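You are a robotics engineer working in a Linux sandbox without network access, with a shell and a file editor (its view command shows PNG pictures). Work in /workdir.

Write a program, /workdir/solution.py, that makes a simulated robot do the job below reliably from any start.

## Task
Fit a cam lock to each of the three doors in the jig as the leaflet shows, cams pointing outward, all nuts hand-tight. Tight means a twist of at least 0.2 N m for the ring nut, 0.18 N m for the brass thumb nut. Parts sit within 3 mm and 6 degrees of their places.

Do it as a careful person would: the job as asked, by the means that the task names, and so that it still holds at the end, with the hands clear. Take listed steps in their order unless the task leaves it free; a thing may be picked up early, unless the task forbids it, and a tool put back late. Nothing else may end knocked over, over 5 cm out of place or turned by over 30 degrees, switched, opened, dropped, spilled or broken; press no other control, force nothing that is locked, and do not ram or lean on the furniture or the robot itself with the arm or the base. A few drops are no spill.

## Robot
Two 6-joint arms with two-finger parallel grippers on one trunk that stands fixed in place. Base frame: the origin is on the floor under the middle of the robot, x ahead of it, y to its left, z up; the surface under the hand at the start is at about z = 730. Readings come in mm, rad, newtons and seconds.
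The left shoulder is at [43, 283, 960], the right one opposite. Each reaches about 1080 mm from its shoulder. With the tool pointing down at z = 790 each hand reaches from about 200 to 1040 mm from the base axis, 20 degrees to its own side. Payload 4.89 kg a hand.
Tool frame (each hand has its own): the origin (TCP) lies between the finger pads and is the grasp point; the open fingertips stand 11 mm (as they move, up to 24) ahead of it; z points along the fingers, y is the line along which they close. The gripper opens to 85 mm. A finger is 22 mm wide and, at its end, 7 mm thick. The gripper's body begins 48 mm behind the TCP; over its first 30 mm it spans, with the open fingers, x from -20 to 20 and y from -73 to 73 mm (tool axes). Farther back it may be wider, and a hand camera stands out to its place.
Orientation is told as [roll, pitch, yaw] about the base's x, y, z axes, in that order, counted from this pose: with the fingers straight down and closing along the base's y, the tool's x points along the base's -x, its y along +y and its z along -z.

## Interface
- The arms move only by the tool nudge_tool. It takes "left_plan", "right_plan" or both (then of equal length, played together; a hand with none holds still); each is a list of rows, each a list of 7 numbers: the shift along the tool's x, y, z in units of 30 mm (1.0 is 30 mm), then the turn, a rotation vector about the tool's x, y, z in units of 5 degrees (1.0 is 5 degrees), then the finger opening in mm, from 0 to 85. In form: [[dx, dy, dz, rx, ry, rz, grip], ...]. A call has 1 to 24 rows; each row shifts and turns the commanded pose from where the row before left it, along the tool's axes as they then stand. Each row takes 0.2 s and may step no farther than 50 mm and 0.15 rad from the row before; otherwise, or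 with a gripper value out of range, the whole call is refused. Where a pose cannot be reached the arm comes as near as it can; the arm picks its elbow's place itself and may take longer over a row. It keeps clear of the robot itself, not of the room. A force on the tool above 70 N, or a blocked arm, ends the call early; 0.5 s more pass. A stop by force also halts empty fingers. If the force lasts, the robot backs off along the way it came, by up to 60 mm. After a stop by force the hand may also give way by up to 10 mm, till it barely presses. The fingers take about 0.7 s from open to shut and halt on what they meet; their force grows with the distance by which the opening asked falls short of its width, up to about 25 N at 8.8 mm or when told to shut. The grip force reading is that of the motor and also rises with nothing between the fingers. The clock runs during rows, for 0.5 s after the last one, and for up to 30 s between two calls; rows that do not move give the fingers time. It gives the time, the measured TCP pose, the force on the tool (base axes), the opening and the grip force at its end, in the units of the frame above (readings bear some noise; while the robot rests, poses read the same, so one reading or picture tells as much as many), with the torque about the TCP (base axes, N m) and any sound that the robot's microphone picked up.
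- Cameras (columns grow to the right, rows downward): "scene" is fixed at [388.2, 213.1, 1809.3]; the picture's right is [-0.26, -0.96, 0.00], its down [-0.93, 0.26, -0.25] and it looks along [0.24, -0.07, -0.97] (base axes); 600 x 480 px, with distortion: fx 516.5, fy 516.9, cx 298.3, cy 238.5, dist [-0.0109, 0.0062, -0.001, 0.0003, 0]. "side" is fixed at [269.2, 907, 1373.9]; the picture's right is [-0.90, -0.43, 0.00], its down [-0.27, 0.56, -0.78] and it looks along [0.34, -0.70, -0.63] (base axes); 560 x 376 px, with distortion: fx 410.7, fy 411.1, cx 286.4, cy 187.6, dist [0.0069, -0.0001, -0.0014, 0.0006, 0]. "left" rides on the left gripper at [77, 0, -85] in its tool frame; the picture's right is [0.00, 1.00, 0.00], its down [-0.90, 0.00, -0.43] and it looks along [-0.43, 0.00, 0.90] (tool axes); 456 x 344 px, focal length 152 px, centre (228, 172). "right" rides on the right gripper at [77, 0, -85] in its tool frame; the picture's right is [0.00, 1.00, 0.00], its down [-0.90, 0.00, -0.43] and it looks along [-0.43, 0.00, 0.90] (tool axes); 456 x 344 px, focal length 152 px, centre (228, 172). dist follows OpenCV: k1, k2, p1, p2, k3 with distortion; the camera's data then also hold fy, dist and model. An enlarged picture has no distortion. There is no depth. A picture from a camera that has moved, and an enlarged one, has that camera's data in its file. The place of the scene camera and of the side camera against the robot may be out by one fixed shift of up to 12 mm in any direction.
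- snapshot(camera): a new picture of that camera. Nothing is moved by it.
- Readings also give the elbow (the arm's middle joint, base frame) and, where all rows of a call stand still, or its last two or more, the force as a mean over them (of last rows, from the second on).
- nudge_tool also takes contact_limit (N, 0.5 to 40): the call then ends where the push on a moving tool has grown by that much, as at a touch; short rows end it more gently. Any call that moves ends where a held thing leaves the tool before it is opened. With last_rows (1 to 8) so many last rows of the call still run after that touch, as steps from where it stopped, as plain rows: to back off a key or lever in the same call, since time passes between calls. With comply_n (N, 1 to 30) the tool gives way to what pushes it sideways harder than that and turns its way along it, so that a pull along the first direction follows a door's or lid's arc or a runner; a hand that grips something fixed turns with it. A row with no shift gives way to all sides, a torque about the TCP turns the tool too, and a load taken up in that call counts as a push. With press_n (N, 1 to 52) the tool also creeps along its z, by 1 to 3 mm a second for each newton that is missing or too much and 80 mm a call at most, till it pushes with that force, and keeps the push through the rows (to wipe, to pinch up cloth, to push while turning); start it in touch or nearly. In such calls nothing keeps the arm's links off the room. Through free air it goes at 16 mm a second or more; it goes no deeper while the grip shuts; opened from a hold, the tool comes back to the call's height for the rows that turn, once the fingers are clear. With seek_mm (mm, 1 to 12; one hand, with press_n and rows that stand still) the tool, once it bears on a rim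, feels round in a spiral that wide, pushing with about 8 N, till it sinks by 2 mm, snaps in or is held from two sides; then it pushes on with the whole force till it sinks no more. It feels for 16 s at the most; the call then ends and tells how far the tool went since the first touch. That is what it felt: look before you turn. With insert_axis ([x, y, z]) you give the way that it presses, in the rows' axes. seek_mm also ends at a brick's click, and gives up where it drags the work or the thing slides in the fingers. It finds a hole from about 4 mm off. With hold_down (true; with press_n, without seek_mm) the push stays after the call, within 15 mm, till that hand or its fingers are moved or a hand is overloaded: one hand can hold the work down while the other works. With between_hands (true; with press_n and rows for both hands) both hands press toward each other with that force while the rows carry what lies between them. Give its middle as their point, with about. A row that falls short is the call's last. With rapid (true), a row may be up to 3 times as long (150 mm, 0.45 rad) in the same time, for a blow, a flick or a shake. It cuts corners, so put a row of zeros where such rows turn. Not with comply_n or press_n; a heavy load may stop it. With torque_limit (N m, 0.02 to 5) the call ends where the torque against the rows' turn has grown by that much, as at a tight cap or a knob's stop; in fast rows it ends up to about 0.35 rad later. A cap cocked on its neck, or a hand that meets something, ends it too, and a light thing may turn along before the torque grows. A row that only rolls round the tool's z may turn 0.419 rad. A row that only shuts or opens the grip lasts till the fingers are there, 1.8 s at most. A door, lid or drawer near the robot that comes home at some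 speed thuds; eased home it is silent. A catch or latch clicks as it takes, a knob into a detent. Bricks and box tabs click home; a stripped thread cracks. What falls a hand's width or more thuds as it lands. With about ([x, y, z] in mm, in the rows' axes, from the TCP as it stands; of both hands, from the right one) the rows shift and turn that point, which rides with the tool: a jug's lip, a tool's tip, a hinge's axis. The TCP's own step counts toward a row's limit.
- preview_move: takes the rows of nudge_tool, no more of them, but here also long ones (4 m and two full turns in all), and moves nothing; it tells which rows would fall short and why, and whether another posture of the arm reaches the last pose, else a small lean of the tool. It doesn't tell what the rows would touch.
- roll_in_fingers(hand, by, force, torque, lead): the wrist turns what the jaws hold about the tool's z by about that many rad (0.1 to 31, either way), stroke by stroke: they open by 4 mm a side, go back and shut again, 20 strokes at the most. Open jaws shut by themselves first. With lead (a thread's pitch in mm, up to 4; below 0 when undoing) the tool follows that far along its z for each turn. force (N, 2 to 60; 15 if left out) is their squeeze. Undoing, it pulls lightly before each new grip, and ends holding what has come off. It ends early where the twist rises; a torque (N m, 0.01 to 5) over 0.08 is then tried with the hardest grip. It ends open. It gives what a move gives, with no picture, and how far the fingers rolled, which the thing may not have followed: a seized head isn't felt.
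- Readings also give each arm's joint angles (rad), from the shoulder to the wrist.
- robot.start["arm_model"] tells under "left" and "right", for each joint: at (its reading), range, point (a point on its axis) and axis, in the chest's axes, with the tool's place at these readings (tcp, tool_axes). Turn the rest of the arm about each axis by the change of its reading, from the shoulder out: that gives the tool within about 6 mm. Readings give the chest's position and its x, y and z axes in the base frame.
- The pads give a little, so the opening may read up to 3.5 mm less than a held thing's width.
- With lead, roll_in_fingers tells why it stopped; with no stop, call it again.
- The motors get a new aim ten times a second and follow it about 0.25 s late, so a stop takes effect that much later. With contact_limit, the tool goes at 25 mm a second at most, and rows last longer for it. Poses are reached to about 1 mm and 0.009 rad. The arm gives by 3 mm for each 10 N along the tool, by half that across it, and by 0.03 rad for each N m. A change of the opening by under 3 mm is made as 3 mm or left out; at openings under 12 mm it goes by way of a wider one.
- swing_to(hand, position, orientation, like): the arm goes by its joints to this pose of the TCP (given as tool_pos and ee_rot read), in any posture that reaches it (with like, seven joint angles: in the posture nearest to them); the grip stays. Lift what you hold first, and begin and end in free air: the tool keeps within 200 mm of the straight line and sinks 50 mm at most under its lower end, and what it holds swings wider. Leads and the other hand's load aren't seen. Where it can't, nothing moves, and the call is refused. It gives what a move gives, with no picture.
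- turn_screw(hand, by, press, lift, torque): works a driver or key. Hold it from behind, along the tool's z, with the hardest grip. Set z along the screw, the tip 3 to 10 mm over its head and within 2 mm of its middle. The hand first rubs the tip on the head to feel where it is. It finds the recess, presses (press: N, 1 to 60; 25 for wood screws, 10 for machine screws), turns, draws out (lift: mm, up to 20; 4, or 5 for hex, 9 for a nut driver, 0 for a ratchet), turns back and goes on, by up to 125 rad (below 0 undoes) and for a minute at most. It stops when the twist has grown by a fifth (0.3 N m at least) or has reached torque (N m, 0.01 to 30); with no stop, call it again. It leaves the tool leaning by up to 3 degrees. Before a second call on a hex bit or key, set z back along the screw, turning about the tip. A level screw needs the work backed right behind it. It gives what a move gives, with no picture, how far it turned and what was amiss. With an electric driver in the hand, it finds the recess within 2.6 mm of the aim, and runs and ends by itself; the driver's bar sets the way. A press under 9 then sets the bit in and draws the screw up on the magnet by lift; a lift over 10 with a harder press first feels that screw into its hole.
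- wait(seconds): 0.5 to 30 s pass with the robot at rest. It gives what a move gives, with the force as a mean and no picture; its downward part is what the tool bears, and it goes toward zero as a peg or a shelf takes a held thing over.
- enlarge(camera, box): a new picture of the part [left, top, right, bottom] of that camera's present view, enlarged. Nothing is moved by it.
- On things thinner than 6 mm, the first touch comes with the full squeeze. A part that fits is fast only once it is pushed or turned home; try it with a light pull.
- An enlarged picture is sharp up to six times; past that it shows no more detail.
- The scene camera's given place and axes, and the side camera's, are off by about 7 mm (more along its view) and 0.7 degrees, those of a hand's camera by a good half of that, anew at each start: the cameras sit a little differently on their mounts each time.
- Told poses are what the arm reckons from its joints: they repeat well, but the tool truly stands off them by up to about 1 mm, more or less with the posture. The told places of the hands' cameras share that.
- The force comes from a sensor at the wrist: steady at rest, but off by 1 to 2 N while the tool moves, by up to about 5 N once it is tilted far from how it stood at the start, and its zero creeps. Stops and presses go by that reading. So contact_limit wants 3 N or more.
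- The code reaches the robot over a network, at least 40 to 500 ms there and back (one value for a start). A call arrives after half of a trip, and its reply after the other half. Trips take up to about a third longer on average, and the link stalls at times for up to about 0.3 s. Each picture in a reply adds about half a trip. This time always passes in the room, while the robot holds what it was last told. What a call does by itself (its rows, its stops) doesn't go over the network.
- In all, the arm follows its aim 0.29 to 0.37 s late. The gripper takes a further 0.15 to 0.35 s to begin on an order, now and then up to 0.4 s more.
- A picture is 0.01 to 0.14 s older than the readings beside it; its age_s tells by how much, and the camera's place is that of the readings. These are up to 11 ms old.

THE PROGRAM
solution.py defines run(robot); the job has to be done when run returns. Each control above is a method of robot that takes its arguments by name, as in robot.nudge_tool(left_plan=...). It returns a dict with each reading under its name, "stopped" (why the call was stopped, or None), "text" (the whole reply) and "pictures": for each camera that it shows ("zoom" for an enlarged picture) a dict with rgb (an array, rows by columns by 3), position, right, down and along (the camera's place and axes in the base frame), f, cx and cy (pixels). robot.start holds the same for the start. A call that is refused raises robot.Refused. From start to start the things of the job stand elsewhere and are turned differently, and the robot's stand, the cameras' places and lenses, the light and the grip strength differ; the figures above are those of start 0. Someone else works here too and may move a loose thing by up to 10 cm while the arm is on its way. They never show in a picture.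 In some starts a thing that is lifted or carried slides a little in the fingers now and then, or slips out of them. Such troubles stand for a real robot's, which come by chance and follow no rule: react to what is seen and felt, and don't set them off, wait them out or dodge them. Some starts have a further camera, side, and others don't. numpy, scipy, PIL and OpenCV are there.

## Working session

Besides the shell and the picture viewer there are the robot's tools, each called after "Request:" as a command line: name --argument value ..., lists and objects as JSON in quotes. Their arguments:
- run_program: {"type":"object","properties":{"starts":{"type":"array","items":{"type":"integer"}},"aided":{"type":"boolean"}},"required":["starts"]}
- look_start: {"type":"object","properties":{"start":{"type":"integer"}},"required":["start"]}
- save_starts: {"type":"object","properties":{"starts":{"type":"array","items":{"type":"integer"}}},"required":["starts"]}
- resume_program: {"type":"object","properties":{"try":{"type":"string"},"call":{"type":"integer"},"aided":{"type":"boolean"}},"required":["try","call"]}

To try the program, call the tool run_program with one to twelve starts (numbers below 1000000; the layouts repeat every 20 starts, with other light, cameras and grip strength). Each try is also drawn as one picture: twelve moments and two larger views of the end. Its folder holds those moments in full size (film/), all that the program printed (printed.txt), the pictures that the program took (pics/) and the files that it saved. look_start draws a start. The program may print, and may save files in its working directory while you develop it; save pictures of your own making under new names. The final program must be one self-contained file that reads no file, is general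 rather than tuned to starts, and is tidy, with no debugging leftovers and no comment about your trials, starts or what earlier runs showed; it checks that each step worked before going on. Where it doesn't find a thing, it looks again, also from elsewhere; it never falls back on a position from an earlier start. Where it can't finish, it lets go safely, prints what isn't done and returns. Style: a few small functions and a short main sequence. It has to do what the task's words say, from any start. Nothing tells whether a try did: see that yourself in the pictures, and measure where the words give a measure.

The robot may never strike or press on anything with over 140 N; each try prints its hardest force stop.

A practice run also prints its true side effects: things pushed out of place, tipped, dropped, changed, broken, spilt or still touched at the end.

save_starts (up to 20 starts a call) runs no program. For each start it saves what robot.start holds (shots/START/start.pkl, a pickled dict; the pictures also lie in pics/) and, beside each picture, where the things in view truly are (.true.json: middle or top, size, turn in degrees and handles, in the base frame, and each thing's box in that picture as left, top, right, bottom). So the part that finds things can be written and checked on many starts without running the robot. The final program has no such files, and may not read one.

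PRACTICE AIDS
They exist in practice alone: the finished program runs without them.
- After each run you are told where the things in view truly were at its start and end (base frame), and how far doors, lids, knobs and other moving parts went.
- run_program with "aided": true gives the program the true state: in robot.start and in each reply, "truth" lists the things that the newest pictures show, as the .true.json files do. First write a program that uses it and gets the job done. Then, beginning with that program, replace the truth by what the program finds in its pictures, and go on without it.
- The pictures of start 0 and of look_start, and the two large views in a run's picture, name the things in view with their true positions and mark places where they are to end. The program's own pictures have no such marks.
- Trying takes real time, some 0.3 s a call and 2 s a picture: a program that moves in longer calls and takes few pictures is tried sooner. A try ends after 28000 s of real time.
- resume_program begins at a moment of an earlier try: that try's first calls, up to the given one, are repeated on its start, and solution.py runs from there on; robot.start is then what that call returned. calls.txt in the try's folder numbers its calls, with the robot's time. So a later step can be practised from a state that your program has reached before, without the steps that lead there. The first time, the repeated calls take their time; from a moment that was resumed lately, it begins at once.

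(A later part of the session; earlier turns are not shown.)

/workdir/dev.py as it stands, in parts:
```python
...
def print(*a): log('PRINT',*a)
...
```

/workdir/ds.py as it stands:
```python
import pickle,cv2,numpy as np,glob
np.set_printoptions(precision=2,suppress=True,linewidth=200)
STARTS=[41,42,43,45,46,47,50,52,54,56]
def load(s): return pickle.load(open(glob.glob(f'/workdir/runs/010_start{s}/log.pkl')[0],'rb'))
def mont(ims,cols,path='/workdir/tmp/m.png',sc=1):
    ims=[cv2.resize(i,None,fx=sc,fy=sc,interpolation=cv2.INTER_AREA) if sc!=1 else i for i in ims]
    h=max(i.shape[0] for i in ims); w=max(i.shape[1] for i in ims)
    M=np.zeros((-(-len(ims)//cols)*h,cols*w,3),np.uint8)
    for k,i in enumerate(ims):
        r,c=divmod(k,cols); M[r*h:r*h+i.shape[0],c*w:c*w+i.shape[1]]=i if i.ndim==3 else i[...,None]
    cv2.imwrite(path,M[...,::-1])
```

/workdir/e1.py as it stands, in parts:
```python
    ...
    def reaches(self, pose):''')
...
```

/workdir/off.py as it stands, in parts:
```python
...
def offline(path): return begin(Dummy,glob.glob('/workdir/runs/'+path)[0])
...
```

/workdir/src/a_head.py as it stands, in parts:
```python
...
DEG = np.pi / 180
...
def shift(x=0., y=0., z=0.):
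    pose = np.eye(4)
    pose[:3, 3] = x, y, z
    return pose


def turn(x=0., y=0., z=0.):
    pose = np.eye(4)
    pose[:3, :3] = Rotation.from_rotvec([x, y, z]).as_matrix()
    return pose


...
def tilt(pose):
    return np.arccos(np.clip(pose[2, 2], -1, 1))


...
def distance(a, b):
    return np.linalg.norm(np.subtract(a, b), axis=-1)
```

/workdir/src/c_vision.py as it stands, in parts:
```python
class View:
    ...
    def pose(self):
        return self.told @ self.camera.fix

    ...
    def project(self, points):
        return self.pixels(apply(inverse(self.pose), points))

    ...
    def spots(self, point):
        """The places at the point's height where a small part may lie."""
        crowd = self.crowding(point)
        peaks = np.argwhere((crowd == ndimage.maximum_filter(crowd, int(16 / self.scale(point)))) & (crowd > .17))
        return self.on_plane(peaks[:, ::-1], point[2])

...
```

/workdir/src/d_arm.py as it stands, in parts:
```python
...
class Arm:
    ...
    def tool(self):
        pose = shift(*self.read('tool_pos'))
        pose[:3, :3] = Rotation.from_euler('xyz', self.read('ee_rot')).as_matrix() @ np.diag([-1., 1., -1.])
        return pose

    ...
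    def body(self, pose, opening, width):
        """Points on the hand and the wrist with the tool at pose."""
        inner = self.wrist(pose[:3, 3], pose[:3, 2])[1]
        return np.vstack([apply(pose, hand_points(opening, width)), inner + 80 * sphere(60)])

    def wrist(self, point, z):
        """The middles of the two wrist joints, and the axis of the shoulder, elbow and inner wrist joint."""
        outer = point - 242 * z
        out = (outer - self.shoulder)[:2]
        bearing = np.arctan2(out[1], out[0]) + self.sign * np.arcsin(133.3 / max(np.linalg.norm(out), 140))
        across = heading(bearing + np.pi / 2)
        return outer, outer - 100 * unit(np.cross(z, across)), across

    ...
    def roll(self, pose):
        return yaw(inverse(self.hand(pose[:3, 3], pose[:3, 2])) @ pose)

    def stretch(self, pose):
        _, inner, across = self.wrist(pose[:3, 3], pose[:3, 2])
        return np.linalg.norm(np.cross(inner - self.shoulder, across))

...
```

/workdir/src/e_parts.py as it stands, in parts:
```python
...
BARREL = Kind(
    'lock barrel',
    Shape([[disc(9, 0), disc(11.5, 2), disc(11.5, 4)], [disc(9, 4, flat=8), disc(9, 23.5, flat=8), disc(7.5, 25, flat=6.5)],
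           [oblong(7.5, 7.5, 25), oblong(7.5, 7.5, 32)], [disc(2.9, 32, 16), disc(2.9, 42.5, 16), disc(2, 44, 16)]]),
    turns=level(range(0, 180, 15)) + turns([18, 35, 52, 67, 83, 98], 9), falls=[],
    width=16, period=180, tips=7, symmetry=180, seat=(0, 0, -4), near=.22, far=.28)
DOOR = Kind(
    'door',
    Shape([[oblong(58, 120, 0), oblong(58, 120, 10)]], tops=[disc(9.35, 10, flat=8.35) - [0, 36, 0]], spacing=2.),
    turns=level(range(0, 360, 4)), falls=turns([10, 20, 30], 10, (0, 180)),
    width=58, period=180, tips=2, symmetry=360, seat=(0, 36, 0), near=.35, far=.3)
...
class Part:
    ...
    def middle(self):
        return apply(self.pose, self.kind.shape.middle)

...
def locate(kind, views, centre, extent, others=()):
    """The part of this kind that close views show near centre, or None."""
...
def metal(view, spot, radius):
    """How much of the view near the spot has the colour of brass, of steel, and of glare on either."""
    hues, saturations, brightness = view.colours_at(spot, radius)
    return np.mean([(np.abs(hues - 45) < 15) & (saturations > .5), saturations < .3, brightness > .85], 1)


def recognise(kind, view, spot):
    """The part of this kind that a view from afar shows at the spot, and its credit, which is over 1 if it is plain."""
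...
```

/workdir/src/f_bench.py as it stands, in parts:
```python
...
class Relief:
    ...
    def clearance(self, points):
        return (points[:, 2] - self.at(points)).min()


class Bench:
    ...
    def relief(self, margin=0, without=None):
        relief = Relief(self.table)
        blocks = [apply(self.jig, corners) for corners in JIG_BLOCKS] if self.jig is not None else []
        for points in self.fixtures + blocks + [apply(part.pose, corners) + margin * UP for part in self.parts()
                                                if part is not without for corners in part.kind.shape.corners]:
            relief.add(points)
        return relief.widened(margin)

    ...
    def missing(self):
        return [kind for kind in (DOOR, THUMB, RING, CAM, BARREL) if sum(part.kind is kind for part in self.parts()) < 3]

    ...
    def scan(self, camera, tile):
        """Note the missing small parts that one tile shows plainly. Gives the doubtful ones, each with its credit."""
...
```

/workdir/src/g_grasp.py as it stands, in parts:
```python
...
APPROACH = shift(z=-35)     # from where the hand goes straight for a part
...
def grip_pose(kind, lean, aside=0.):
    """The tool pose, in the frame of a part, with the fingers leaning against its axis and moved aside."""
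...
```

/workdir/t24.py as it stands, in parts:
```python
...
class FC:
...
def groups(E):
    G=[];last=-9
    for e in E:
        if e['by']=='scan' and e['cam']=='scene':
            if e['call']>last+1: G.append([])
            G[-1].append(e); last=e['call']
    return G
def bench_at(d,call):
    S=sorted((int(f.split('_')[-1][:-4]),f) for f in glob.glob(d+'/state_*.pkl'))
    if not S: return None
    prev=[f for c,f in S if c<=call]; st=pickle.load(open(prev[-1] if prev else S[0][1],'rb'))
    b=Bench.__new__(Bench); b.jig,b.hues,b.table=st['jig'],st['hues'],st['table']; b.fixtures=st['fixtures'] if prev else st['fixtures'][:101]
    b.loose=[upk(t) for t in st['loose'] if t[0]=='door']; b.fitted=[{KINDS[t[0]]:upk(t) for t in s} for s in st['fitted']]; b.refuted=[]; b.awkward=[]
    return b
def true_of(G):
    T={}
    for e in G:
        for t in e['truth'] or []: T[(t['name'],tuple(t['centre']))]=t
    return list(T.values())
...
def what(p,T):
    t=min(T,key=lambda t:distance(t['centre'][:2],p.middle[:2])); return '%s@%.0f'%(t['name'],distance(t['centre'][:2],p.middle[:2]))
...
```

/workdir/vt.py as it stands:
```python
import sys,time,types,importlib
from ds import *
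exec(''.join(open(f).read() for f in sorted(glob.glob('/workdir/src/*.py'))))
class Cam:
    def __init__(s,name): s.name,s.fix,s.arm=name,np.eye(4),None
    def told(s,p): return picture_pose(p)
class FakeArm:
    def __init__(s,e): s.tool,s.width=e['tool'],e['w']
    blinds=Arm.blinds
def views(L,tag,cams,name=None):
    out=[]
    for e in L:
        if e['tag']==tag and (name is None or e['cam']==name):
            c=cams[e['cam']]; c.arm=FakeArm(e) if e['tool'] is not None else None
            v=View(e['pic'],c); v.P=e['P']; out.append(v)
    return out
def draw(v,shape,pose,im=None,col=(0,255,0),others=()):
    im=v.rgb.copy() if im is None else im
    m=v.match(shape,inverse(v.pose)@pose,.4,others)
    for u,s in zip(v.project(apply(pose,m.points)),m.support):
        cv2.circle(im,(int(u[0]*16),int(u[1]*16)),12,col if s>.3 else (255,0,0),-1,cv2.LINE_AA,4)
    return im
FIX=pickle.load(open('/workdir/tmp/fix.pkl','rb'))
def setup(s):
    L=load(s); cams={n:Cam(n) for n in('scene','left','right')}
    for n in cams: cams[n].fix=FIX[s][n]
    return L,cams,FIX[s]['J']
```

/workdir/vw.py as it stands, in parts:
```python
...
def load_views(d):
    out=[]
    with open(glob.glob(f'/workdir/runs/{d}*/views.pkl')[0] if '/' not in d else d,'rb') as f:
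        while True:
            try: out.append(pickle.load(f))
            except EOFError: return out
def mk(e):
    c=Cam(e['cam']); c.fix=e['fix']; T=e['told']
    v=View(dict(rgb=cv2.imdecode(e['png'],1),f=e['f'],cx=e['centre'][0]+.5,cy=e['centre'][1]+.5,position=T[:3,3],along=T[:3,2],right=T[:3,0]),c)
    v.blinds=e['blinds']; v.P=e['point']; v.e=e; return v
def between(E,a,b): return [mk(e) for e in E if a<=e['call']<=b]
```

```bash
cd /workdir && awk '$1>=100 && $1<=305' runs/029_start129/out.txt | cut -c1-200 | head -80
```

```text
101 178 seat [ 0.14  0.1  -0.4 ] y-0.2 [ 0.14  0.1  -0.4 ] y-0.2 []
103 180 hold [ 0.02 -0.43  0.03] [-0.03 -0.01  0.  ] [0.49, 0.5] w 16.0
109 195   > nudge_tool {'contact_limit': 4} ['stopped in row 14 (right hand): CONTACT']
109 195 mounted, gap 0.09 [652.3  71.4 778.1] F[ 0.2 -0.2  2. ] T[0.05 0.03 0.  ] w16.0/40
117 204 locate lock barrel [652.7  71.6 767.8] t0.0 y36.5 | true d[-0.7 -0.6  0.2] y-143.0 t0 [0.48]
118 204 DONE lock barrel 1 barrel z768 y0
118 204 STATE done
118 204 ===== lock barrel 2 None
124 212 locate lock barrel [ 875.7 -322.7  738.5] t98.8 y74.6 | true d[-0.7 -0.3  0.5] y76.0 t98 [0.39]
124 212 plan right None
124 212 plan left None
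124 212 plan right open 28 lean 96 slant 5 roll 8 tip [-1.  -2.8 17.9]
128 222 picked [ 872.6 -323.1  761.1] F[0.2 0.3 0.1] T[-0.03  0.01  0.01] w16.0/39
130 229   > nudge_tool {'contact_limit': 4} ['stopped in row 10 (right hand): CONTACT']
132 232 put down lock barrel [ 561.6 -260.7  738.9] t97.8 y87.5 | true d[-0.6 -2.3  0.1] y89.0 t98
138 238 locate lock barrel [ 561.8 -262.3  738.5] t98.2 y89.3 | true d[-0.8 -0.7  0.5] y89.0 t98 [0.36]
138 238 plan right None
138 238 plan left None
138 238 plan right open 28 lean 96 slant 5 roll 3 tip [-1.  -2.8 17.9]
142 247 picked [ 558.4 -260.9  760.8] F[-0.1  0.9  2.2] T[-0.06 -0.05  0.01] w17.3/40
144 253   > nudge_tool {'contact_limit': 4} ['stopped in row 10 (right hand): CONTACT']
146 256 put down lock barrel [ 561.5 -259.8  739.5] t98.1 y87.4 | true d[-0.5 -0.2 -0.5] y89.0 t98
152 262 locate lock barrel [ 560.9 -260.1  738.5] t97.9 y88.9 | true d[0.1 0.1 0.5] y89.0 t98 [0.37]
152 262 plan right None
152 262 plan left None
152 262 plan right open 28 lean 96 slant 4 roll 3 tip [-1.  -2.8 17.9]
160 277 picked [ 556.3 -259.   761. ] F[0.7 0.4 2.1] T[0.02 0.12 0.  ] w17.3/40
162 283   > nudge_tool {'contact_limit': 4} ['stopped in row 10 (right hand): CONTACT']
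164 286 put down lock barrel [ 561.  -259.6  739.2] t98.2 y87.4 | true d[-0.  -0.4 -0.2] y89.0 t98
170 292 locate lock barrel [ 561.3 -259.7  738.6] t97.8 y89.0 | true d[-0.3 -0.3  0.4] y89.0 t98 [0.36]
170 292 plan right None
170 292 plan left None
170 292 plan right open 28 lean 96 slant 5 roll 4 tip [-1.  -2.8 17.9]
178 306 picked [ 557.8 -259.   760.8] F[-0.3  0.5  1.7] T[-0.05  0.01  0.  ] w16.6/40
180 313   > nudge_tool {'contact_limit': 4} ['stopped in row 11 (right hand): CONTACT']
182 316 put down lock barrel [ 561.5 -260.1  739.1] t98.0 y87.2 | true d[-0.5 -0.9 -0.1] y89.0 t98
188 322 locate lock barrel [ 561.6 -260.4  738.5] t97.9 y88.8 | true d[-0.6 -0.6  0.5] y89.0 t98 [0.37]
188 322 plan right None
188 322 plan left None
188 322 plan right open 28 lean 96 slant 5 roll 4 tip [-1.  -2.8 17.9]
196 336 picked [ 558.5 -258.3  760.6] F[-0.6  0.5  2.4] T[-0.08 -0.01  0.  ] w16.6/40
198 342   > nudge_tool {'contact_limit': 4} ['stopped in row 10 (right hand): CONTACT']
200 345 put down lock barrel [ 561.7 -260.6  739.7] t98.1 y87.5 | true d[-0.7 -0.4 -0.7] y89.0 t98
200 345 PRINT Trying again: the lock barrel does not stand.
208 355 locate lock barrel NONE [0.18]
218 360 survey 13 missing [] bad ['lock barrel [ 566.9 -259.6  748. ] t93.9 y119.7 | true d[-5.9 -1.4 -9. ] y89.0 t98']
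218 360 ===== lock barrel 2 None
224 375 locate lock barrel [ 561.7 -261.   738.2] t97.9 y89.3 | true d[-0.7 -0.   0.8] y89.0 t98 [0.37]
224 375 plan right None
224 375 plan left None
224 375 plan right open 28 lean 96 slant 5 roll -0 tip [-0.5 -2.9 17.9]
232 390 picked [ 558.9 -263.   760.8] F[1.1 0.3 0.8] T[-0.06  0.16  0.03] w16.3/40
234 396   > nudge_tool {'contact_limit': 4} ['stopped in row 11 (right hand): CONTACT']
236 399 put down lock barrel [ 561.6 -260.4  738.3] t97.7 y88.4 | true d[ 0.4 -0.6  0.7] y89.0 t98
242 405 locate lock barrel [ 561.8 -260.6  738.7] t98.4 y88.5 | true d[ 0.2 -0.4  0.3] y89.0 t98 [0.37]
242 405 plan right None
242 405 plan left None
242 405 plan right open 28 lean 96 slant 5 roll 1 tip [-0.5 -2.9 17.9]
250 420 picked [ 559.  -262.2  760.5] F[ 1.1 -0.3  0.6] T[0.02 0.16 0.01] w16.6/40
252 426   > nudge_tool {'contact_limit': 4} ['stopped in row 11 (right hand): CONTACT']
254 429 put down lock barrel [ 561.6 -260.7  738.5] t98.2 y88.2 | true d[-0.6 -0.3  0.5] y89.0 t98
260 435 locate lock barrel [ 561.6 -260.9  738.7] t98.4 y88.4 | true d[-0.6 -0.1  0.3] y89.0 t98 [0.37]
260 435 plan right None
260 435 plan left None
260 435 plan right open 28 lean 96 slant 5 roll 4 tip [-1.  -2.8 17.9]
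268 449 picked [ 559.2 -259.4  761.5] F[0.5 0.  1.7] T[ 0.05  0.06 -0.01] w17.3/40
270 455   > nudge_tool {'contact_limit': 4} ['stopped in row 10 (right hand): CONTACT']
272 458 put down lock barrel [ 561.2 -259.9  739. ] t97.9 y87.2 | true d[-0.2 -0.1 -0. ] y89.0 t98
278 464 locate lock barrel [ 561.4 -259.3  738.4] t97.8 y88.5 | true d[-0.4 -0.7  0.6] y89.0 t98 [0.38]
278 464 plan right None
278 464 plan left None
278 464 plan right open 28 lean 96 slant 5 roll 4 tip [-1.  -2.8 17.9]
283 474 picked [ 557.4 -257.5  760.8] F[0.  0.6 1.1] T[-0.04 -0.03  0.01] w17.3/40
285 480   > nudge_tool {'contact_limit': 4} ['stopped in row 10 (right hand): CONTACT']
287 483 put down lock barrel [ 561.3 -259.9  739. ] t98.1 y87.5 | true d[-0.3 -1.1  0. ] y89.0 t98
293 489 locate lock barrel [ 561.1 -260.2  738.5] t97.8 y89.0 | true d[-0.1 -0.8  0.5] y89.0 t98 [0.37]
293 489 plan right None
293 489 plan left None
293 489 plan right open 28 lean 96 slant 4 roll 3 tip [-1.  -2.8 17.9]
297 498 picked [ 557.4 -258.3  760.8] F[0.6 0.2 1.8] T[0.05 0.06 0.  ] w17.3/40
```

```bash
cd /workdir && awk '$1>=100 && $1<=900' runs/029_start126/out.txt | grep -E "locate|plan|put down|PRINT|DONE|shove" | cut -c1-170 | head -120
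```

```text
102 195 locate lock barrel NONE [0.11]
108 205 locate lock barrel NONE [0.15]
114 214 locate lock barrel NONE [0.14]
120 225 locate lock barrel NONE [0.19]
215 439 locate lock barrel [ 767.7 -177.6  738.1] t100.3 y-176.5 | true d[ 0.3 -0.4 -0.1] y-5.0 t100 [0.43]
215 439 locate lock barrel NONE [0.19]
224 459 locate lock barrel [508.1 -61.7 760.6] t0.1 y113.1 | true d[-0.1 -0.3 -0.6] y113.0 t0 [0.49]
224 459 locate thumb nut [504.2 -13.8 736.7] t1.0 y-1.8 | true d[-0.2 -0.2 -0.7] y52.0 t0 [0.65]
224 459 plan left open 28 lean 0 slant 0 roll -58 tip [0. 0. 7.]
252 518 locate lock barrel [671.4 211.9 768.7] t0.1 y165.6 | true d[-0.4  0.1 -0.7] y166.0 t0 [0.52]
253 518 DONE lock barrel 0 barrel z768 y0
260 535 locate lock barrel NONE [0.19]
260 535 PRINT Trying again: the lock barrel is not where it was seen.
268 549 locate lock barrel NONE [0.17]
312 615 locate lock barrel NONE [0.13]
319 632 locate lock barrel NONE [0.15]
325 644 locate lock barrel NONE [0.17]
332 660 locate lock barrel NONE [0.1]
338 669 locate lock barrel NONE [0.12]
344 679 locate lock barrel NONE [0.14]
350 688 locate lock barrel NONE [0.13]
356 698 locate lock barrel NONE [0.14]
449 912 locate lock barrel NONE [0.16]
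455 922 locate lock barrel NONE [0.14]
461 932 locate lock barrel NONE [0.1]
468 948 locate lock barrel [ 767.7 -177.7  738.2] t100.6 y172.5 | true d[ 0.3 -0.3 -0.2] y-5.0 t100 [0.45]
475 965 locate lock barrel NONE [0.15]
481 976 locate lock barrel NONE [0.1]
487 987 locate lock barrel NONE [0.13]
493 997 locate lock barrel NONE [0.11]
500 1012 locate lock barrel NONE [0.14]
507 1023 locate lock barrel [ 767.9 -177.8  738. ] t100.2 y-175.9 | true d[ 0.1 -0.2 -0. ] y-5.0 t100 [0.43]
507 1023 plan right None
507 1023 plan left None
507 1023 plan right open 28 lean 96 slant 5 roll 15 tip [ 3.  -0.  17.9]
516 1048 put down lock barrel [717.6   9.4 738. ] t98.0 y151.0 | true d[ 0.4  0.6 -0. ] y-45.0 t100
522 1057 locate lock barrel [717.7  10.1 738. ] t100.3 y149.3 | true d[ 0.3 -0.1 -0. ] y-45.0 t100 [0.45]
522 1057 plan right None
522 1057 plan left None
522 1057 plan right open 28 lean 96 slant 4 roll 52 tip [ 3.  -0.  17.9]
532 1083 put down lock barrel [719.    9.1 738.8] t97.9 y151.8 | true d[-0.  -0.1 -0.8] y-45.0 t100
538 1092 locate lock barrel [719.4   9.  738. ] t100.4 y-51.7 | true d[-0.4  0.  -0. ] y-45.0 t100 [0.43]
538 1092 plan right None
538 1092 plan left None
538 1092 plan right open 28 lean 96 slant 6 roll 52 tip [-3.   0.  17.9]
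550 1123 put down lock barrel [719.8   9.  739.2] t98.1 y-29.1 | true d[ 0.2  0.  -1.2] y-15.0 t100
556 1132 locate lock barrel [720.    9.1 737.6] t100.0 y-21.7 | true d[-0.  -0.1  0.4] y-15.0 t100 [0.44]
556 1132 plan right None
556 1132 plan left None
556 1132 plan right open 28 lean 96 slant 4 roll 52 tip [-3.   0.  17.9]
567 1161 put down lock barrel [718.8   8.7 738.4] t98.1 y-29.8 | true d[-0.8 -0.7 -0.4] y-43.0 t100
573 1170 locate lock barrel [718.6   8.  737.5] t100.5 y151.4 | true d[-0.6  0.   0.5] y-43.0 t100 [0.41]
573 1170 plan right None
573 1170 plan left None
573 1170 plan right open 28 lean 96 slant 4 roll 51 tip [ 3.  -0.  17.9]
582 1196 put down lock barrel [718.9  10.  737.9] t98.3 y150.9 | true d[0.1 1.  0.1] y-16.0 t100
582 1196 PRINT Trying again: the lock barrel does not stand.
590 1209 locate lock barrel NONE [0.17]
634 1280 locate lock barrel [719.5  11.3 738.6] t100.3 y-7.2 | true d[-0.5 -0.3 -0.6] y-16.0 t100 [0.38]
640 1289 locate lock barrel NONE [0.15]
646 1300 locate lock barrel NONE [0.12]
652 1309 locate lock barrel NONE [0.13]
658 1319 locate lock barrel NONE [0.14]
664 1329 locate lock barrel NONE [0.16]
670 1339 locate lock barrel NONE [0.14]
676 1348 locate lock barrel NONE [0.14]
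682 1358 locate lock barrel NONE [0.11]
775 1572 locate lock barrel NONE [0.16]
781 1583 locate lock barrel NONE [0.12]
787 1594 locate lock barrel [528.4  12.9 739.2] t97.0 y177.8 | true d[-0.4  0.1 -0.2] y176.0 t97 [0.41]
787 1594 locate thumb nut [504.1 -13.6 736.3] t0.6 y-4.4 | true d[-0.1 -0.4 -0.3] y52.0 t0 [0.61]
794 1605 locate lock barrel [528.4  12.9 739.1] t97.0 y178.0 | true d[-0.4  0.1 -0.1] y176.0 t97 [0.43]
794 1605 locate thumb nut [504.1 -13.6 736.2] t0.5 y-1.0 | true d[-0.1 -0.4 -0.2] y52.0 t0 [0.65]
794 1605 plan left open 28 lean 66 slant 31 roll 88 tip [ 2.4 -1.4 17. ]
802 1632 put down lock barrel [560.3  39.9 751.6] t0.1 y59.9 | true d[0.7 0.1 0.4] y65.0 t0
808 1644 locate lock barrel [560.8  40.4 752.2] t0.2 y64.3 | true d[ 0.2 -0.4 -0.2] y65.0 t0 [0.48]
808 1644 plan left open 28 lean 0 slant 0 roll 1 tip [0. 0. 7.]
814 1660 PRINT Trying again: the left arm was stopped in row 14 (left hand): the held thing left the tool.
822 1672 locate lock barrel NONE [0.17]
865 1741 locate lock barrel [620.3 192.3 772.4] t0.1 y138.5 | true d[-0.3 -0.3 -0.4] y138.0 t0 [0.55]
871 1751 locate lock barrel [719.6  11.3 738. ] t100.2 y-6.4 | true d[-0.6 -0.3  0. ] y-16.0 t100 [0.39]
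878 1762 locate lock barrel [620.3 192.4 772.6] t0.1 y138.8 | true d[-0.3 -0.4 -0.6] y138.0 t0 [0.54]
878 1762 plan left open 28 lean 0 slant 0 roll -58 tip [0. 0. 7.]
```

```bash
cd /workdir && cat off.py vw.py t24.py; ls runs/029_start126 runs/029_start129
```

```text
from vw import *
import os
os.chdir('/workdir/tmp'); _p=print
exec(open('/workdir/dev.py').read().replace("def print(*a): log('PRINT',*a)","")); OUT=sys.stdout; os.chdir('/workdir')
class Dummy: start=None; Refused=Exception
def offline(path): return begin(Dummy,glob.glob('/workdir/runs/'+path)[0])
def relief_im(b,c,r=150,m=1):
    h=b.relief(m).heights; i,j=(c[:2]-Relief.CORNER).astype(int)
    return cv2.resize(cv2.applyColorMap(np.clip((h[i-r:i+r,j-r:j+r][::-1,::-1]-b.table)*3,0,255).astype(np.uint8),cv2.COLORMAP_TURBO)[...,::-1],None,fx=2,fy=2,interpolation=0)
from vt import *
def load_views(d):
    out=[]
    with open(glob.glob(f'/workdir/runs/{d}*/views.pkl')[0] if '/' not in d else d,'rb') as f:
        while True:
            try: out.append(pickle.load(f))
            except EOFError: return out
def mk(e):
    c=Cam(e['cam']); c.fix=e['fix']; T=e['told']
    v=View(dict(rgb=cv2.imdecode(e['png'],1),f=e['f'],cx=e['centre'][0]+.5,cy=e['centre'][1]+.5,position=T[:3,3],along=T[:3,2],right=T[:3,0]),c)
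    v.blinds=e['blinds']; v.P=e['point']; v.e=e; return v
def between(E,a,b): return [mk(e) for e in E if a<=e['call']<=b]
# offline survey (scene pass only) on saved scan views
from vw import *
import os,io
os.chdir('/workdir/tmp')
SRC=open('/workdir/dev.py').read()
exec(SRC[SRC.index('KINDS='):SRC.index('def save_state')]); os.chdir('/workdir')
NAME={'lock barrel':'barrel','door':'pigeon'}
class FC:
    def __init__(s,v): s.v=v
    def look(s,p,r): return s.v
def groups(E):
    G=[];last=-9
    for e in E:
        if e['by']=='scan' and e['cam']=='scene':
            if e['call']>last+1: G.append([])
            G[-1].append(e); last=e['call']
    return G
def bench_at(d,call):
    S=sorted((int(f.split('_')[-1][:-4]),f) for f in glob.glob(d+'/state_*.pkl'))
    if not S: return None
    prev=[f for c,f in S if c<=call]; st=pickle.load(open(prev[-1] if prev else S[0][1],'rb'))
    b=Bench.__new__(Bench); b.jig,b.hues,b.table=st['jig'],st['hues'],st['table']; b.fixtures=st['fixtures'] if prev else st['fixtures'][:101]
    b.loose=[upk(t) for t in st['loose'] if t[0]=='door']; b.fitted=[{KINDS[t[0]]:upk(t) for t in s} for s in st['fitted']]; b.refuted=[]; b.awkward=[]
    return b
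def true_of(G):
    T={}
    for e in G:
        for t in e['truth'] or []: T[(t['name'],tuple(t['centre']))]=t
    return list(T.values())
def is_true(p,T):
    return any(NAME.get(p.kind.name,p.kind.name) in t['name'] and distance(t['centre'][:2],p.middle[:2])<12 for t in T)
def what(p,T):
    t=min(T,key=lambda t:distance(t['centre'][:2],p.middle[:2])); return '%s@%.0f'%(t['name'],distance(t['centre'][:2],p.middle[:2]))
if __name__=='__main__':
  for d in sorted(glob.glob('runs/02[23]_*'))[int(sys.argv[1])::2]:
    E=load_views(d+'/views.pkl'); seen=set()
    for G in groups(E):
        b=bench_at(d,G[0]['call'])
        if b is None: continue
        T=true_of(G); key=tuple(sorted((t['name'],tuple(t['centre'])) for t in T if t['centre'][1]<0))
        if key in seen: continue
        seen.add(key); t0=time.time(); D=[]; n=0
        for e in G:
            if set(b.missing())-{DOOR}: D+=b.scan(FC(mk(e)),e['point']); n+=1
        bad=['%s %s t%.0f=%s'%(p.kind.name,p.middle[:2].round(),tilt(p.pose)/DEG,what(p,T)) for p in b.loose if p.kind is not DOOR and not is_true(p,T)]
        miss=[k for k in b.missing() if k is not DOOR]
        D=[(c,p) for c,p in sorted(D,key=lambda f:-f[0]) if p.kind in miss and all(distance(p.middle,o.middle)>=18 for o in b.parts())]
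        print(d[5:],G[0]['call'],'tiles %d/%d %.0fs'%(n,len(G),time.time()-t0),'BAD',bad,'miss',[k.name for k in miss],['%s%.2f%s'%(p.kind.name[0],c,'*' if is_true(p,T) else '') for c,p in D[:8]],flush=True)
    del E
runs/029_start126:
calls.txt
film
film.png
out.txt
pics
printed.txt
solution.py
state_1023.pkl
state_1101.pkl
state_1130.pkl
state_1165.pkl
state_1249.pkl
state_1334.pkl
state_1416.pkl
state_1450.pkl
state_1484.pkl
state_1518.pkl
state_1593.pkl
state_1667.pkl
state_1779.pkl
state_217.pkl
state_253.pkl
state_907.pkl
views.pkl

runs/029_start129:
calls.txt
film
film.png
out.txt
pics
printed.txt
solution.py
state_118.pkl
state_50.pkl
state_83.pkl
views.pkl
```

```bash
cd /workdir && cat > t40.py <<'E'
from off import *
b=offline('029_start129/state_118.pkl')
E=load_views('029_start129')
V=between(E,133,138)
part=[p for p in b.loose if p.kind is BARREL][0]
f=locate(BARREL,V,V[0].P,(20,20,14)); part.pose=f.pose
print(part.pose)
arm=b.arms[0]
rel={m:b.relief(m,without=part) for m in (4,1)}
for spin in range(0,360,10):
  for lean in (54,60,66):
    grip=turn(z=spin*DEG)@grip_pose(BARREL,lean); tool=part.pose@grip; sl=np.pi-tilt(tool)
    if sl<54*DEG:
        _,inner,across=arm.wrist(tool[:3,3],tool[:3,2])
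        print(spin,lean,'slant %.0f stretch %.0f roll %.0f across %.0f forearm %.0f'%(sl/DEG,arm.stretch(tool),arm.roll(tool)/DEG,np.arcsin(across@tool[:3,2])/DEG,(inner+127*arm.sign*across)[1]),arm.reaches(tool),arm.reaches(tool@APPROACH),[round(min(rel[m].clearance(arm.body(tool@shift(z=-s-back),28,16)) for back in (0,8,17,26,35)),1) for m in (4,1) for s in (0,3)])
E
OMP_NUM_THREADS=1 python3 t40.py
```

```text
118 0 locate lock barrel [ 561.8 -262.3  738.5] t98.2 y89.3 | None []
[[   0.01    0.14    0.99  540.  ]
 [   0.96   -0.27    0.03 -262.88]
 [   0.27    0.95   -0.14  741.68]
 [   0.      0.      0.      1.  ]]
120 66 slant 54 stretch 625 roll -145 across -29 forearm -233 True True [np.float64(-30.9), np.float64(-29.1), np.float64(-27.9), np.float64(-26.1)]
130 60 slant 50 stretch 633 roll -152 across -21 forearm -270 True True [np.float64(-23.9), np.float64(-19.2), np.float64(-18.1), np.float64(-16.2)]
130 66 slant 46 stretch 608 roll -154 across -23 forearm -265 True True [np.float64(-16.1), np.float64(-14.0), np.float64(-13.1), np.float64(-11.0)]
140 54 slant 50 stretch 642 roll -160 across -13 forearm -307 True True [np.float64(-31.3), np.float64(-29.4), np.float64(-28.3), np.float64(-23.8)]
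140 60 slant 45 stretch 618 roll -161 across -15 forearm -303 True True [np.float64(-18.6), np.float64(-14.0), np.float64(-13.1), np.float64(-9.8)]
140 66 slant 40 stretch 592 roll -162 across -16 forearm -301 True True [np.float64(-6.9), np.float64(-5.2), np.float64(-6.9), np.float64(-4.6)]
150 54 slant 46 stretch 630 roll -168 across -8 forearm -340 True True [np.float64(-27.2), np.float64(-25.1), np.float64(-24.2), np.float64(-20.6)]
150 60 slant 41 stretch 605 roll -168 across -9 forearm -338 False False [np.float64(-13.7), np.float64(-11.5), np.float64(-9.2), np.float64(-7.0)]
150 66 slant 35 stretch 579 roll -169 across -9 forearm -337 False False [np.float64(-3.9), np.float64(-1.4), np.float64(-3.9), np.float64(-1.4)]
160 54 slant 44 stretch 621 roll -176 across -2 forearm -374 False False [np.float64(-23.2), np.float64(-21.1), np.float64(-20.2), np.float64(-18.1)]
160 60 slant 38 stretch 594 roll -176 across -2 forearm -374 False False [np.float64(-9.4), np.float64(-7.0), np.float64(-6.4), np.float64(-3.6)]
160 66 slant 32 stretch 567 roll -176 across -2 forearm -374 False False [np.float64(-0.5), np.float64(2.0), np.float64(-0.5), np.float64(2.0)]
170 54 slant 45 stretch 613 roll 176 across 4 forearm -407 False False [np.float64(-20.7), np.float64(-18.0), np.float64(-17.1), np.float64(-14.3)]
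170 60 slant 39 stretch 586 roll 176 across 4 forearm -409 False False [np.float64(-6.3), np.float64(-4.0), np.float64(-2.6), np.float64(-0.3)]
170 66 slant 33 stretch 558 roll 176 across 5 forearm -411 False False [np.float64(-1.2), np.float64(1.3), np.float64(-1.2), np.float64(1.3)]
180 54 slant 47 stretch 608 roll 168 across 10 forearm -440 True True [np.float64(-19.4), np.float64(-17.1), np.float64(-17.4), np.float64(-15.4)]
180 60 slant 41 stretch 580 roll 168 across 11 forearm -444 False True [np.float64(-10.6), np.float64(-8.4), np.float64(-5.2), np.float64(-2.9)]
180 66 slant 36 stretch 552 roll 169 across 12 forearm -447 False False [np.float64(-4.5), np.float64(-2.1), np.float64(-4.5), np.float64(-2.1)]
190 54 slant 51 stretch 606 roll 159 across 16 forearm -471 True False [np.float64(-23.7), np.float64(-21.8), np.float64(-21.5), np.float64(-19.6)]
190 60 slant 46 stretch 578 roll 160 across 17 forearm -476 True False [np.float64(-19.5), np.float64(-13.7), np.float64(-12.8), np.float64(-10.7)]
190 66 slant 41 stretch 548 roll 161 across 19 forearm -480 False False [np.float64(-7.5), np.float64(-6.9), np.float64(-7.5), np.float64(-5.2)]
200 60 slant 52 stretch 578 roll 152 across 23 forearm -506 False False [np.float64(-24.8), np.float64(-22.9), np.float64(-18.4), np.float64(-16.5)]
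200 66 slant 48 stretch 548 roll 153 across 25 forearm -512 False False [np.float64(-13.7), np.float64(-11.7), np.float64(-10.5), np.float64(-10.2)]
```

```bash
cd /workdir && cat vt.py | head -40; cat > t41.py <<'E'
from t24 import *
d='runs/029_start126'
E=load_views(d+'/views.pkl'); G=groups(E)[0]
b=bench_at(d,G[0]['call']); T=true_of(G)
ims=[]
for name,P in (('a',[528,13,739]),('b',[768,-178,738])):
    e=min(G,key=lambda e:distance(e['point'],P)); v=mk(e); px=v.project(np.array([P],float))[0].astype(int)
    im=cv2.copyMakeBorder(v.rgb,100,100,100,100,0)[px[1]:px[1]+200,px[0]:px[0]+200]
    ims.append(cv2.resize(im,None,fx=2.5,fy=2.5,interpolation=cv2.INTER_CUBIC))
    sp=[s for s in v.spots(e['point']) if distance(s[:2],P[:2])<35]
    for s in sp:
        p,c=recognise(BARREL,v,s); print(name,s.round(),round(c,2),p and p.middle.round(),p and round(tilt(p.pose)/DEG), metal(v,s,10))
cv2.imwrite('tmp/a.png',np.hstack(ims)[...,::-1])
D=[]
for e in G:
    if set(b.missing())-{DOOR}: D+=b.scan(FC(mk(e)),e['point'])
print([(p.kind.name,p.middle.round(),what(p,T)) for p in b.loose if p.kind is BARREL])
for c,p in sorted(D,key=lambda f:-f[0])[:25]: print(round(c,2),p.kind.name,p.middle.round(),round(tilt(p.pose)/DEG),what(p,T))
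E
OMP_NUM_THREADS=1 python3 t41.py
```

```text
import sys,time,types,importlib
from ds import *
exec(''.join(open(f).read() for f in sorted(glob.glob('/workdir/src/*.py'))))
class Cam:
    def __init__(s,name): s.name,s.fix,s.arm=name,np.eye(4),None
    def told(s,p): return picture_pose(p)
class FakeArm:
    def __init__(s,e): s.tool,s.width=e['tool'],e['w']
    blinds=Arm.blinds
def views(L,tag,cams,name=None):
    out=[]
    for e in L:
        if e['tag']==tag and (name is None or e['cam']==name):
            c=cams[e['cam']]; c.arm=FakeArm(e) if e['tool'] is not None else None
            v=View(e['pic'],c); v.P=e['P']; out.append(v)
    return out
def draw(v,shape,pose,im=None,col=(0,255,0),others=()):
    im=v.rgb.copy() if im is None else im
    m=v.match(shape,inverse(v.pose)@pose,.4,others)
    for u,s in zip(v.project(apply(pose,m.points)),m.support):
        cv2.circle(im,(int(u[0]*16),int(u[1]*16)),12,col if s>.3 else (255,0,0),-1,cv2.LINE_AA,4)
    return im
FIX=pickle.load(open('/workdir/tmp/fix.pkl','rb'))
def setup(s):
    L=load(s); cams={n:Cam(n) for n in('scene','left','right')}
    for n in cams: cams[n].fix=FIX[s][n]
    return L,cams,FIX[s]['J']
a [520.  -2. 745.] 1.04 [508. -11. 745.] 21 [0.08 0.9  0.05]
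a [505. -12. 745.] 1.04 [508. -11. 745.] 21 [0.98 0.01 0.71]
b [ 753. -177.  745.] 1.02 [ 756. -176.  745.] 3 [0. 1. 0.]Traceback (most recent call last):
  File "/workdir/t41.py", line 16, in <module>
    if set(b.missing())-{DOOR}: D+=b.scan(FC(mk(e)),e['point'])
                                   ~~~~~~^^^^^^^^^^^^^^^^^^^^^^
  File "<string>", line 974, in scan
  File "<string>", line 952, in adopt
  File "<string>", line 793, in nearest
AttributeError: 'Bench' object has no attribute 'arms'. Did you mean: 'parts'?
```

```bash
cd /workdir && cat src/c_vision.py src/b_cam.py
```

```text
class View:
    """A picture, its edges and the camera that took it."""

    OPPONENT = np.array([[.33, .34, .33], [1., -1., 0.], [-.5, -.5, 1.]], np.float32)

    def __init__(self, picture, camera):
        self.camera, self.told, self.rgb = camera, camera.told(picture), picture['rgb']
        self.f, self.centre = picture['f'], np.array([picture['cx'], picture['cy']]) - .5
        self.blinds = camera.arm.blinds() if camera.arm else []
        down, right = np.gradient(blur(self.rgb @ self.OPPONENT.T, 1.1), axis=(0, 1))
        self.edges = ((right + 1j * down) ** 2).sum(2).astype(np.complex64)     # edge directions, doubled
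        self.floor = max(4 * np.median(np.sqrt(np.abs(self.edges))), 1.)

    @property
    def pose(self):
        return self.told @ self.camera.fix

    def pixels(self, seen):
        return seen[..., :2] / seen[..., 2:] * self.f + self.centre

    def project(self, points):
        return self.pixels(apply(inverse(self.pose), points))

    def ray(self, pixels):
        flat = (np.asarray(pixels) - self.centre) / self.f
        return unit(np.concatenate([flat, np.ones_like(flat[..., :1])], -1) @ self.pose[:3, :3].T)

    def on_plane(self, pixels, z):
        eye, ray = self.pose[:3, 3], self.ray(pixels)
        return eye + ray * (z - eye[2]) / ray[..., 2:]

    def scale(self, point):
        """mm per pixel at the point."""
        return apply(inverse(self.pose), point)[2] / self.f

    def inside(self, pixels, margin=3):
        return ((pixels > margin) & (pixels < np.array(self.rgb.shape[1::-1]) - margin)).all(-1)

    def outline(self, shape, seen, shown):
        """Pixels and edge normals (complex) of the shown points of a shape at the pose seen by the camera."""
        points = apply(seen, shape.points[shown])
        pixels = self.pixels(points)
        along = (self.pixels(points + shape.tangents[shown] @ seen[:3, :3].T * .1) - pixels) @ [1, 1j]
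        length = np.abs(along) + 1e-9
        return pixels, 1j * along / length, shape.lengths[shown] * length * points[:, 2] / self.f * 10

    def match(self, shape, seen, reach, others=()):
        """For each visible point of the shape, the picture's edge that suits it best within reach."""
        pose = self.pose @ seen
        shown = np.flatnonzero(shape.visible(inverse(seen)[:3, 3]))
        for planes in (*self.blinds, *others):
            shown = shown[~hidden(apply(pose, shape.points[shown]), self.pose[:3, 3], planes)]
        pixels, normals, lengths = self.outline(shape, seen, shown)
        keep = self.inside(pixels)
        shown, pixels, normals, lengths = shown[keep], pixels[keep], normals[keep], lengths[keep]
        scale = apply(seen, shape.points[shown])[:, 2] / self.f
        reach = max(reach * self.f / apply(seen, shape.middle)[2], 1.5)
        offsets = np.linspace(-reach - 1, reach + 1, 2 * int(reach + 2) + 1)
        line = (pixels @ [1, 1j])[:, None] + normals[:, None] * offsets
        edges = ndimage.map_coordinates(self.edges, [line.imag, line.real], order=1, mode='nearest')
        agree = (edges * normals[:, None].conj() ** 2).real
        size = np.sqrt(np.maximum(agree, 0))
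        before, at, after = size[:, :-2], size[:, 1:-1], size[:, 2:]
        merit = at / (at + self.floor) * (agree / (np.abs(edges) + 1e-6))[:, 1:-1] ** 4 * (at >= before) * (at >= after)
        peak = offsets[1:-1] + np.diff(offsets)[0] * (after - before) / np.maximum(4 * at - 2 * before - 2 * after, 1e-6)
        near = np.exp(-(peak / reach) ** 2)
        best = np.arange(len(shown)), (merit * near * (at + 1e-6) ** .15).argmax(1)
        normals = np.c_[normals.real, normals.imag]
        return Match(shape.points[shown], pixels + normals * peak[best][:, None] * (merit[best] > 0)[:, None],
                     normals * scale[:, None], lengths, merit[best], (merit * near)[best])

    def sharp_edges(self, least=0.):
        size = np.sqrt(np.abs(self.edges))
        sharp = np.maximum(size - .7 * blur(size, 2.5) - least * self.floor, 0)
        return sharp / (sharp + self.floor / 2), np.angle(self.edges)

    def responses(self, scale, cell):
        """Maps of how well the picture shows a sharp edge in each of 12 directions, a cell to the pixel."""
        strength, angle = self.sharp_edges()
        maps = []
        for k in range(12):
            answer = blur(strength * np.exp(4 * (np.cos(angle - k * np.pi / 6) - 1)), .7 * cell / scale)
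            answer = cv2.resize(answer, None, fx=scale / cell, fy=scale / cell, interpolation=cv2.INTER_AREA)
            maps.append(answer - .7 * blur(answer, 3))
        return np.array(maps)

    def crowding(self, point):
        """A map of where edges of many directions crowd together, as on a small part near the point."""
        (strength, angle), scale = self.sharp_edges(.25), self.scale(point)
        every, *one_way = (blur(strength * share, 7 / scale) for share in (1, np.cos(angle), np.sin(angle)))
        return (every - np.hypot(*one_way)) / scale

    def spots(self, point):
        """The places at the point's height where a small part may lie."""
        crowd = self.crowding(point)
        peaks = np.argwhere((crowd == ndimage.maximum_filter(crowd, int(16 / self.scale(point)))) & (crowd > .17))
        return self.on_plane(peaks[:, ::-1], point[2])

    def colours(self):
        """Hue in degrees, saturation and brightness of each pixel."""
        return cv2.split(cv2.cvtColor(blur(self.rgb, .7) / 255, cv2.COLOR_RGB2HSV))

    def colours_at(self, point, radius):
        rows, columns = np.indices(self.rgb.shape[:2])
        near = distance(np.dstack([columns, rows]), self.project(point)) < radius / self.scale(point)
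        return [channel[near] for channel in self.colours]

    def blobs(self, hue, within, saturation, z):
        """Area and middle of each patch of a colour, taken to lie at the height z."""
        hues, saturations, _ = self.colours
        mask = (np.abs(wrap(hues - hue, 360)) < within) & (saturations > saturation)
        _, _, stats, middles = cv2.connectedComponentsWithStats(ndimage.binary_opening(mask).astype(np.uint8))
        return [(area * self.scale(point) ** 2, point) for area, point in zip(stats[1:, 4], self.on_plane(middles[1:], z))]


@dataclass
class Match:
    points: np.ndarray
    pixels: np.ndarray
    normals: np.ndarray
    lengths: np.ndarray
    merit: np.ndarray
    support: np.ndarray


# ---------------------------------------------------------------- shapes and their poses in pictures

def hidden(points, eye, planes):
    """Which points a convex solid, given by its planes, hides from the eye."""
    height = points @ planes[:, :3].T + planes[:, 3] + .05
    rate = (eye - points) @ planes[:, :3].T
    cross = -height / np.where(np.abs(rate) < 1e-9, 1e-9, rate)
    enter = np.where(rate < -1e-9, cross, 0).max(1, initial=0)
    return enter < np.where(rate >= -1e-9, cross, 1).min(1, initial=1)


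def sphere(count):
    z = (2 * np.arange(count) + 1) / count - 1
    angle = np.arange(count) * np.pi * (3 - 5 ** .5)
    return np.c_[np.sqrt(1 - z * z) * np.cos(angle), np.sqrt(1 - z * z) * np.sin(angle), z]


def disc(radius, z, sides=32, flat=np.inf):
    angle = (np.arange(sides) + .5) * 2 * np.pi / sides
    return np.c_[np.clip(radius * np.cos(angle), -flat, flat), radius * np.sin(angle), np.full(sides, z)]


def oblong(width, length, z, x=0., y=0.):
    return np.array([[x + a * width / 2, y + b * length / 2, z] for a, b in ((-1, -1), (1, -1), (1, 1), (-1, 1))])


def rounded(width, length, height, radius, y=0.):
    ball = np.vstack([disc(radius * np.cos(a) + .001, radius * np.sin(a), 12) for a in np.linspace(-90, 90, 7) * DEG])
    return [corner + ball for z in (radius, height - radius)
            for corner in oblong(width - 2 * radius, length - 2 * radius, z, y=y)]


class Shape:
    """Points on the edges of a thing made of convex solids, with closed lines on its top or bottom faces."""

    EYES = sphere(400)

    def __init__(self, solids, tops=(), bottoms=(), spacing=1.):
        edges, self.solids, self.corners, self.cache = [], [], [np.vstack(solid) for solid in solids], {}
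        for corners in self.corners:
            hull = ConvexHull(corners)
            self.solids.append(np.unique(hull.equations.round(6), axis=0))
            for face, k in itertools.product(range(len(hull.simplices)), range(3)):
                normals = hull.equations[[face, hull.neighbors[face, k]], :3]
                if face < hull.neighbors[face, k] and normals[0] @ normals[1] < .9999:
                    edges.append((*corners[np.delete(hull.simplices[face], k)], *normals, normals[0] @ normals[1] < .8))
        for lines, normal in ((tops, UP), (bottoms, -UP)):
            edges += [(a, b, normal, normal, True) for line in lines for a, b in zip(line, np.roll(line, 1, 0))]
        rows = []
        for a, b, left, right, crease in edges:
            count = int(np.ceil(distance(a, b) / spacing))
            rows += [(a + (b - a) * (k + .5) / count, unit(b - a), distance(a, b) / count, left, right, crease)
                     for k in range(count)]
        self.points, self.tangents, self.lengths, self.left, self.right, self.crease = map(np.array, zip(*rows))
        self.middle = (self.points.min(0) + self.points.max(0)) / 2
        self.radius = distance(self.points, self.middle).max()

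    def visible(self, eye):
        left, right = (((eye - self.points) * normals).sum(1) > 0 for normals in (self.left, self.right))
        shown = np.where(self.crease, left | right, left ^ right)
        for planes in self.solids:
            shown[shown] = ~hidden(self.points[shown], eye, planes)
        return shown

    def roughly_visible(self, eye):
        k = (self.EYES @ (eye - self.middle)).argmax()
        if k not in self.cache:
            self.cache[k] = np.flatnonzero(self.visible(self.middle + self.EYES[k] * 1000))
        return self.cache[k]

    def planes(self, pose):
        return [planes @ inverse(pose) for planes in self.solids]


def search(shape, views, turns, centre, extent, cell=1., count=6):
    """The best few poses of a shape among these turns, with its middle within extent of centre."""
    places = np.array(list(itertools.product(*[np.arange(-e, e + .01, cell) for e in extent]))) + centre
    poses = [shift(*centre) @ rotation @ shift(*-shape.middle) for rotation in turns]
    total = np.zeros((len(turns), len(places)), np.float32)
    for view in views:
        scale = view.scale(centre)
        offsets = np.rint((view.project(places) - view.project(centre)) * scale / cell).astype(int)
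        low, span = offsets.min(0), np.ptp(offsets, axis=0) + 1
        pad = int(np.abs(offsets).max()) + 2
        maps = np.pad(view.responses(scale, cell), ((0, 0), (pad, pad), (pad, pad)))
        windows = np.lib.stride_tricks.sliding_window_view(maps, span[::-1], axis=(1, 2))
        camera = inverse(view.pose)
        for row, pose in zip(total, poses):
            seen = camera @ pose
            pixels, normals, lengths = view.outline(shape, seen, shape.roughly_visible(-seen[:3, 3] @ seen[:3, :3]))
            keep = view.inside(pixels)
            x, y = (np.rint((pixels[keep] + .5) * scale / cell - .5).astype(int) + pad + low).T
            direction = np.rint(np.angle(normals[keep]) * 12 / np.pi).astype(int) % 12
            _, same, counts = np.unique(np.ravel_multi_index((direction, y, x), maps.shape), False, True, True)
            weights = np.minimum(lengths[keep], cell / counts[same])        # edges that coincide count once
            answer = np.tensordot(weights.astype(np.float32), windows[direction, y, x], 1)
            row += answer[offsets[:, 1] - low[1], offsets[:, 0] - low[0]] / np.sqrt(weights.sum() + lengths[~keep].sum())
    found = []
    for k in np.argsort(-total.max(1)):
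        pose = shift(*places[total[k].argmax()] - centre) @ poses[k]
        if all(pose[:3, 2] @ other[:3, 2] < .97 or distance(pose[:3, 3], other[:3, 3]) > 3 * cell for other in found):
            found.append(pose)
        if len(found) == count:
            break
    return found


def align(shape, views, seen, spread, reaches, others=()):
    """The numbers x, expected within spread of zero, at which the poses seen(x) lay the shape on the views' edges."""
    x, spread = np.zeros(len(spread)), np.array(spread, float)
    for reach in reaches:
        matches = [view.match(shape, pose, reach, others) for view, pose in zip(views, seen(x))]
        weight = np.concatenate([match.lengths * match.merit for match in matches]) / .6 ** 2

        def misfit(x):
            return np.concatenate([((view.pixels(apply(pose, match.points)) - match.pixels) * match.normals).sum(1)
                                   for view, pose, match in zip(views, seen(x), matches)])
        errors = misfit(x)
        slopes = np.array([(misfit(x + step) - errors) / 1e-4 for step in np.eye(len(x)) * 1e-4]).T
        change = np.zeros(len(x))
        for _ in range(4):
            trust = weight / (1 + ((errors + slopes @ change) / (reach / 3)) ** 2)
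            change = -np.linalg.solve(slopes.T * trust @ slopes + np.diag(spread ** -2),
                                      slopes.T * trust @ errors + x / spread ** 2)
        x += change
    return x


def refine(shape, views, pose, spread=(4, 4, 4, .2, .2, .3), reaches=(2, 1.5, 1, .7, .5, .4), others=(), axes=None):
    """The pose near this one that suits the views best. spread: likely shifts and turns, in axes or else its own."""
    axes = pose if axes is None else axes
    pivot = frame(apply(pose, shape.middle), axes[:3, 2], axes[:3, 0])
    cameras, rest = [inverse(view.pose) for view in views], inverse(pivot) @ pose

    def moved(x):
        return pivot @ shift(*x[:3]) @ turn(*x[3:]) @ rest
    return moved(align(shape, views, lambda x: cameras @ moved(x), spread, reaches, others))


def support(shape, views, pose, others=(), reach=.4):
    """The share of the shape's visible edges that the views bear out."""
    matches = [view.match(shape, inverse(view.pose) @ pose, reach, others) for view in views]
    return sum(match.lengths @ match.support for match in matches) / (sum(match.lengths.sum() for match in matches) + 5)


# ---------------------------------------------------------------- cameras

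def blur(image, sigma):
    return cv2.GaussianBlur(image.astype(np.float32), (0, 0), sigma)


def picture_pose(picture):
    return frame(picture['position'], np.array(picture['along']), np.array(picture['right']))


class Camera:
    """A fixed camera, or the one on an arm's hand. fix corrects its told pose."""

    def __init__(self, robot, name, arm=None):
        self.robot, self.name, self.arm, self.fix = robot, name, arm, np.eye(4)
        picture = robot.start['pictures'][name]
        self.f, self.centre = picture['f'], np.array([picture['cx'], picture['cy']])
        self.size = np.array(picture['rgb'].shape[1::-1])
        self.mounts = []
        self.told(picture)

    @property
    def carrier(self):
        return self.arm.tool if self.arm else np.eye(4)

    def told(self, picture):
        """The told pose of a picture, steadied by the arm's own reading."""
        self.mounts.append(inverse(self.carrier) @ picture_pose(picture))
        return self.carrier @ mean_pose([self.mounts[-1], mean_pose(self.mounts)])

    def look(self, point, radius):
        """An enlarged view of what lies within radius of the point."""
        seen = apply(inverse(self.carrier @ mean_pose(self.mounts) @ self.fix), point)
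        half = self.size / self.size[1] * np.clip(radius * self.f / seen[2], self.size[1] / 12, self.size[1] / 2 - 1)
        middle = np.clip(seen[:2] / seen[2] * self.f + self.centre, half, self.size - half)
        box = [int(round(x)) for x in (*(middle - half), *(middle + half))]
        return View(self.robot.enlarge(camera=self.name, box=box)['pictures']['zoom'], self)
```

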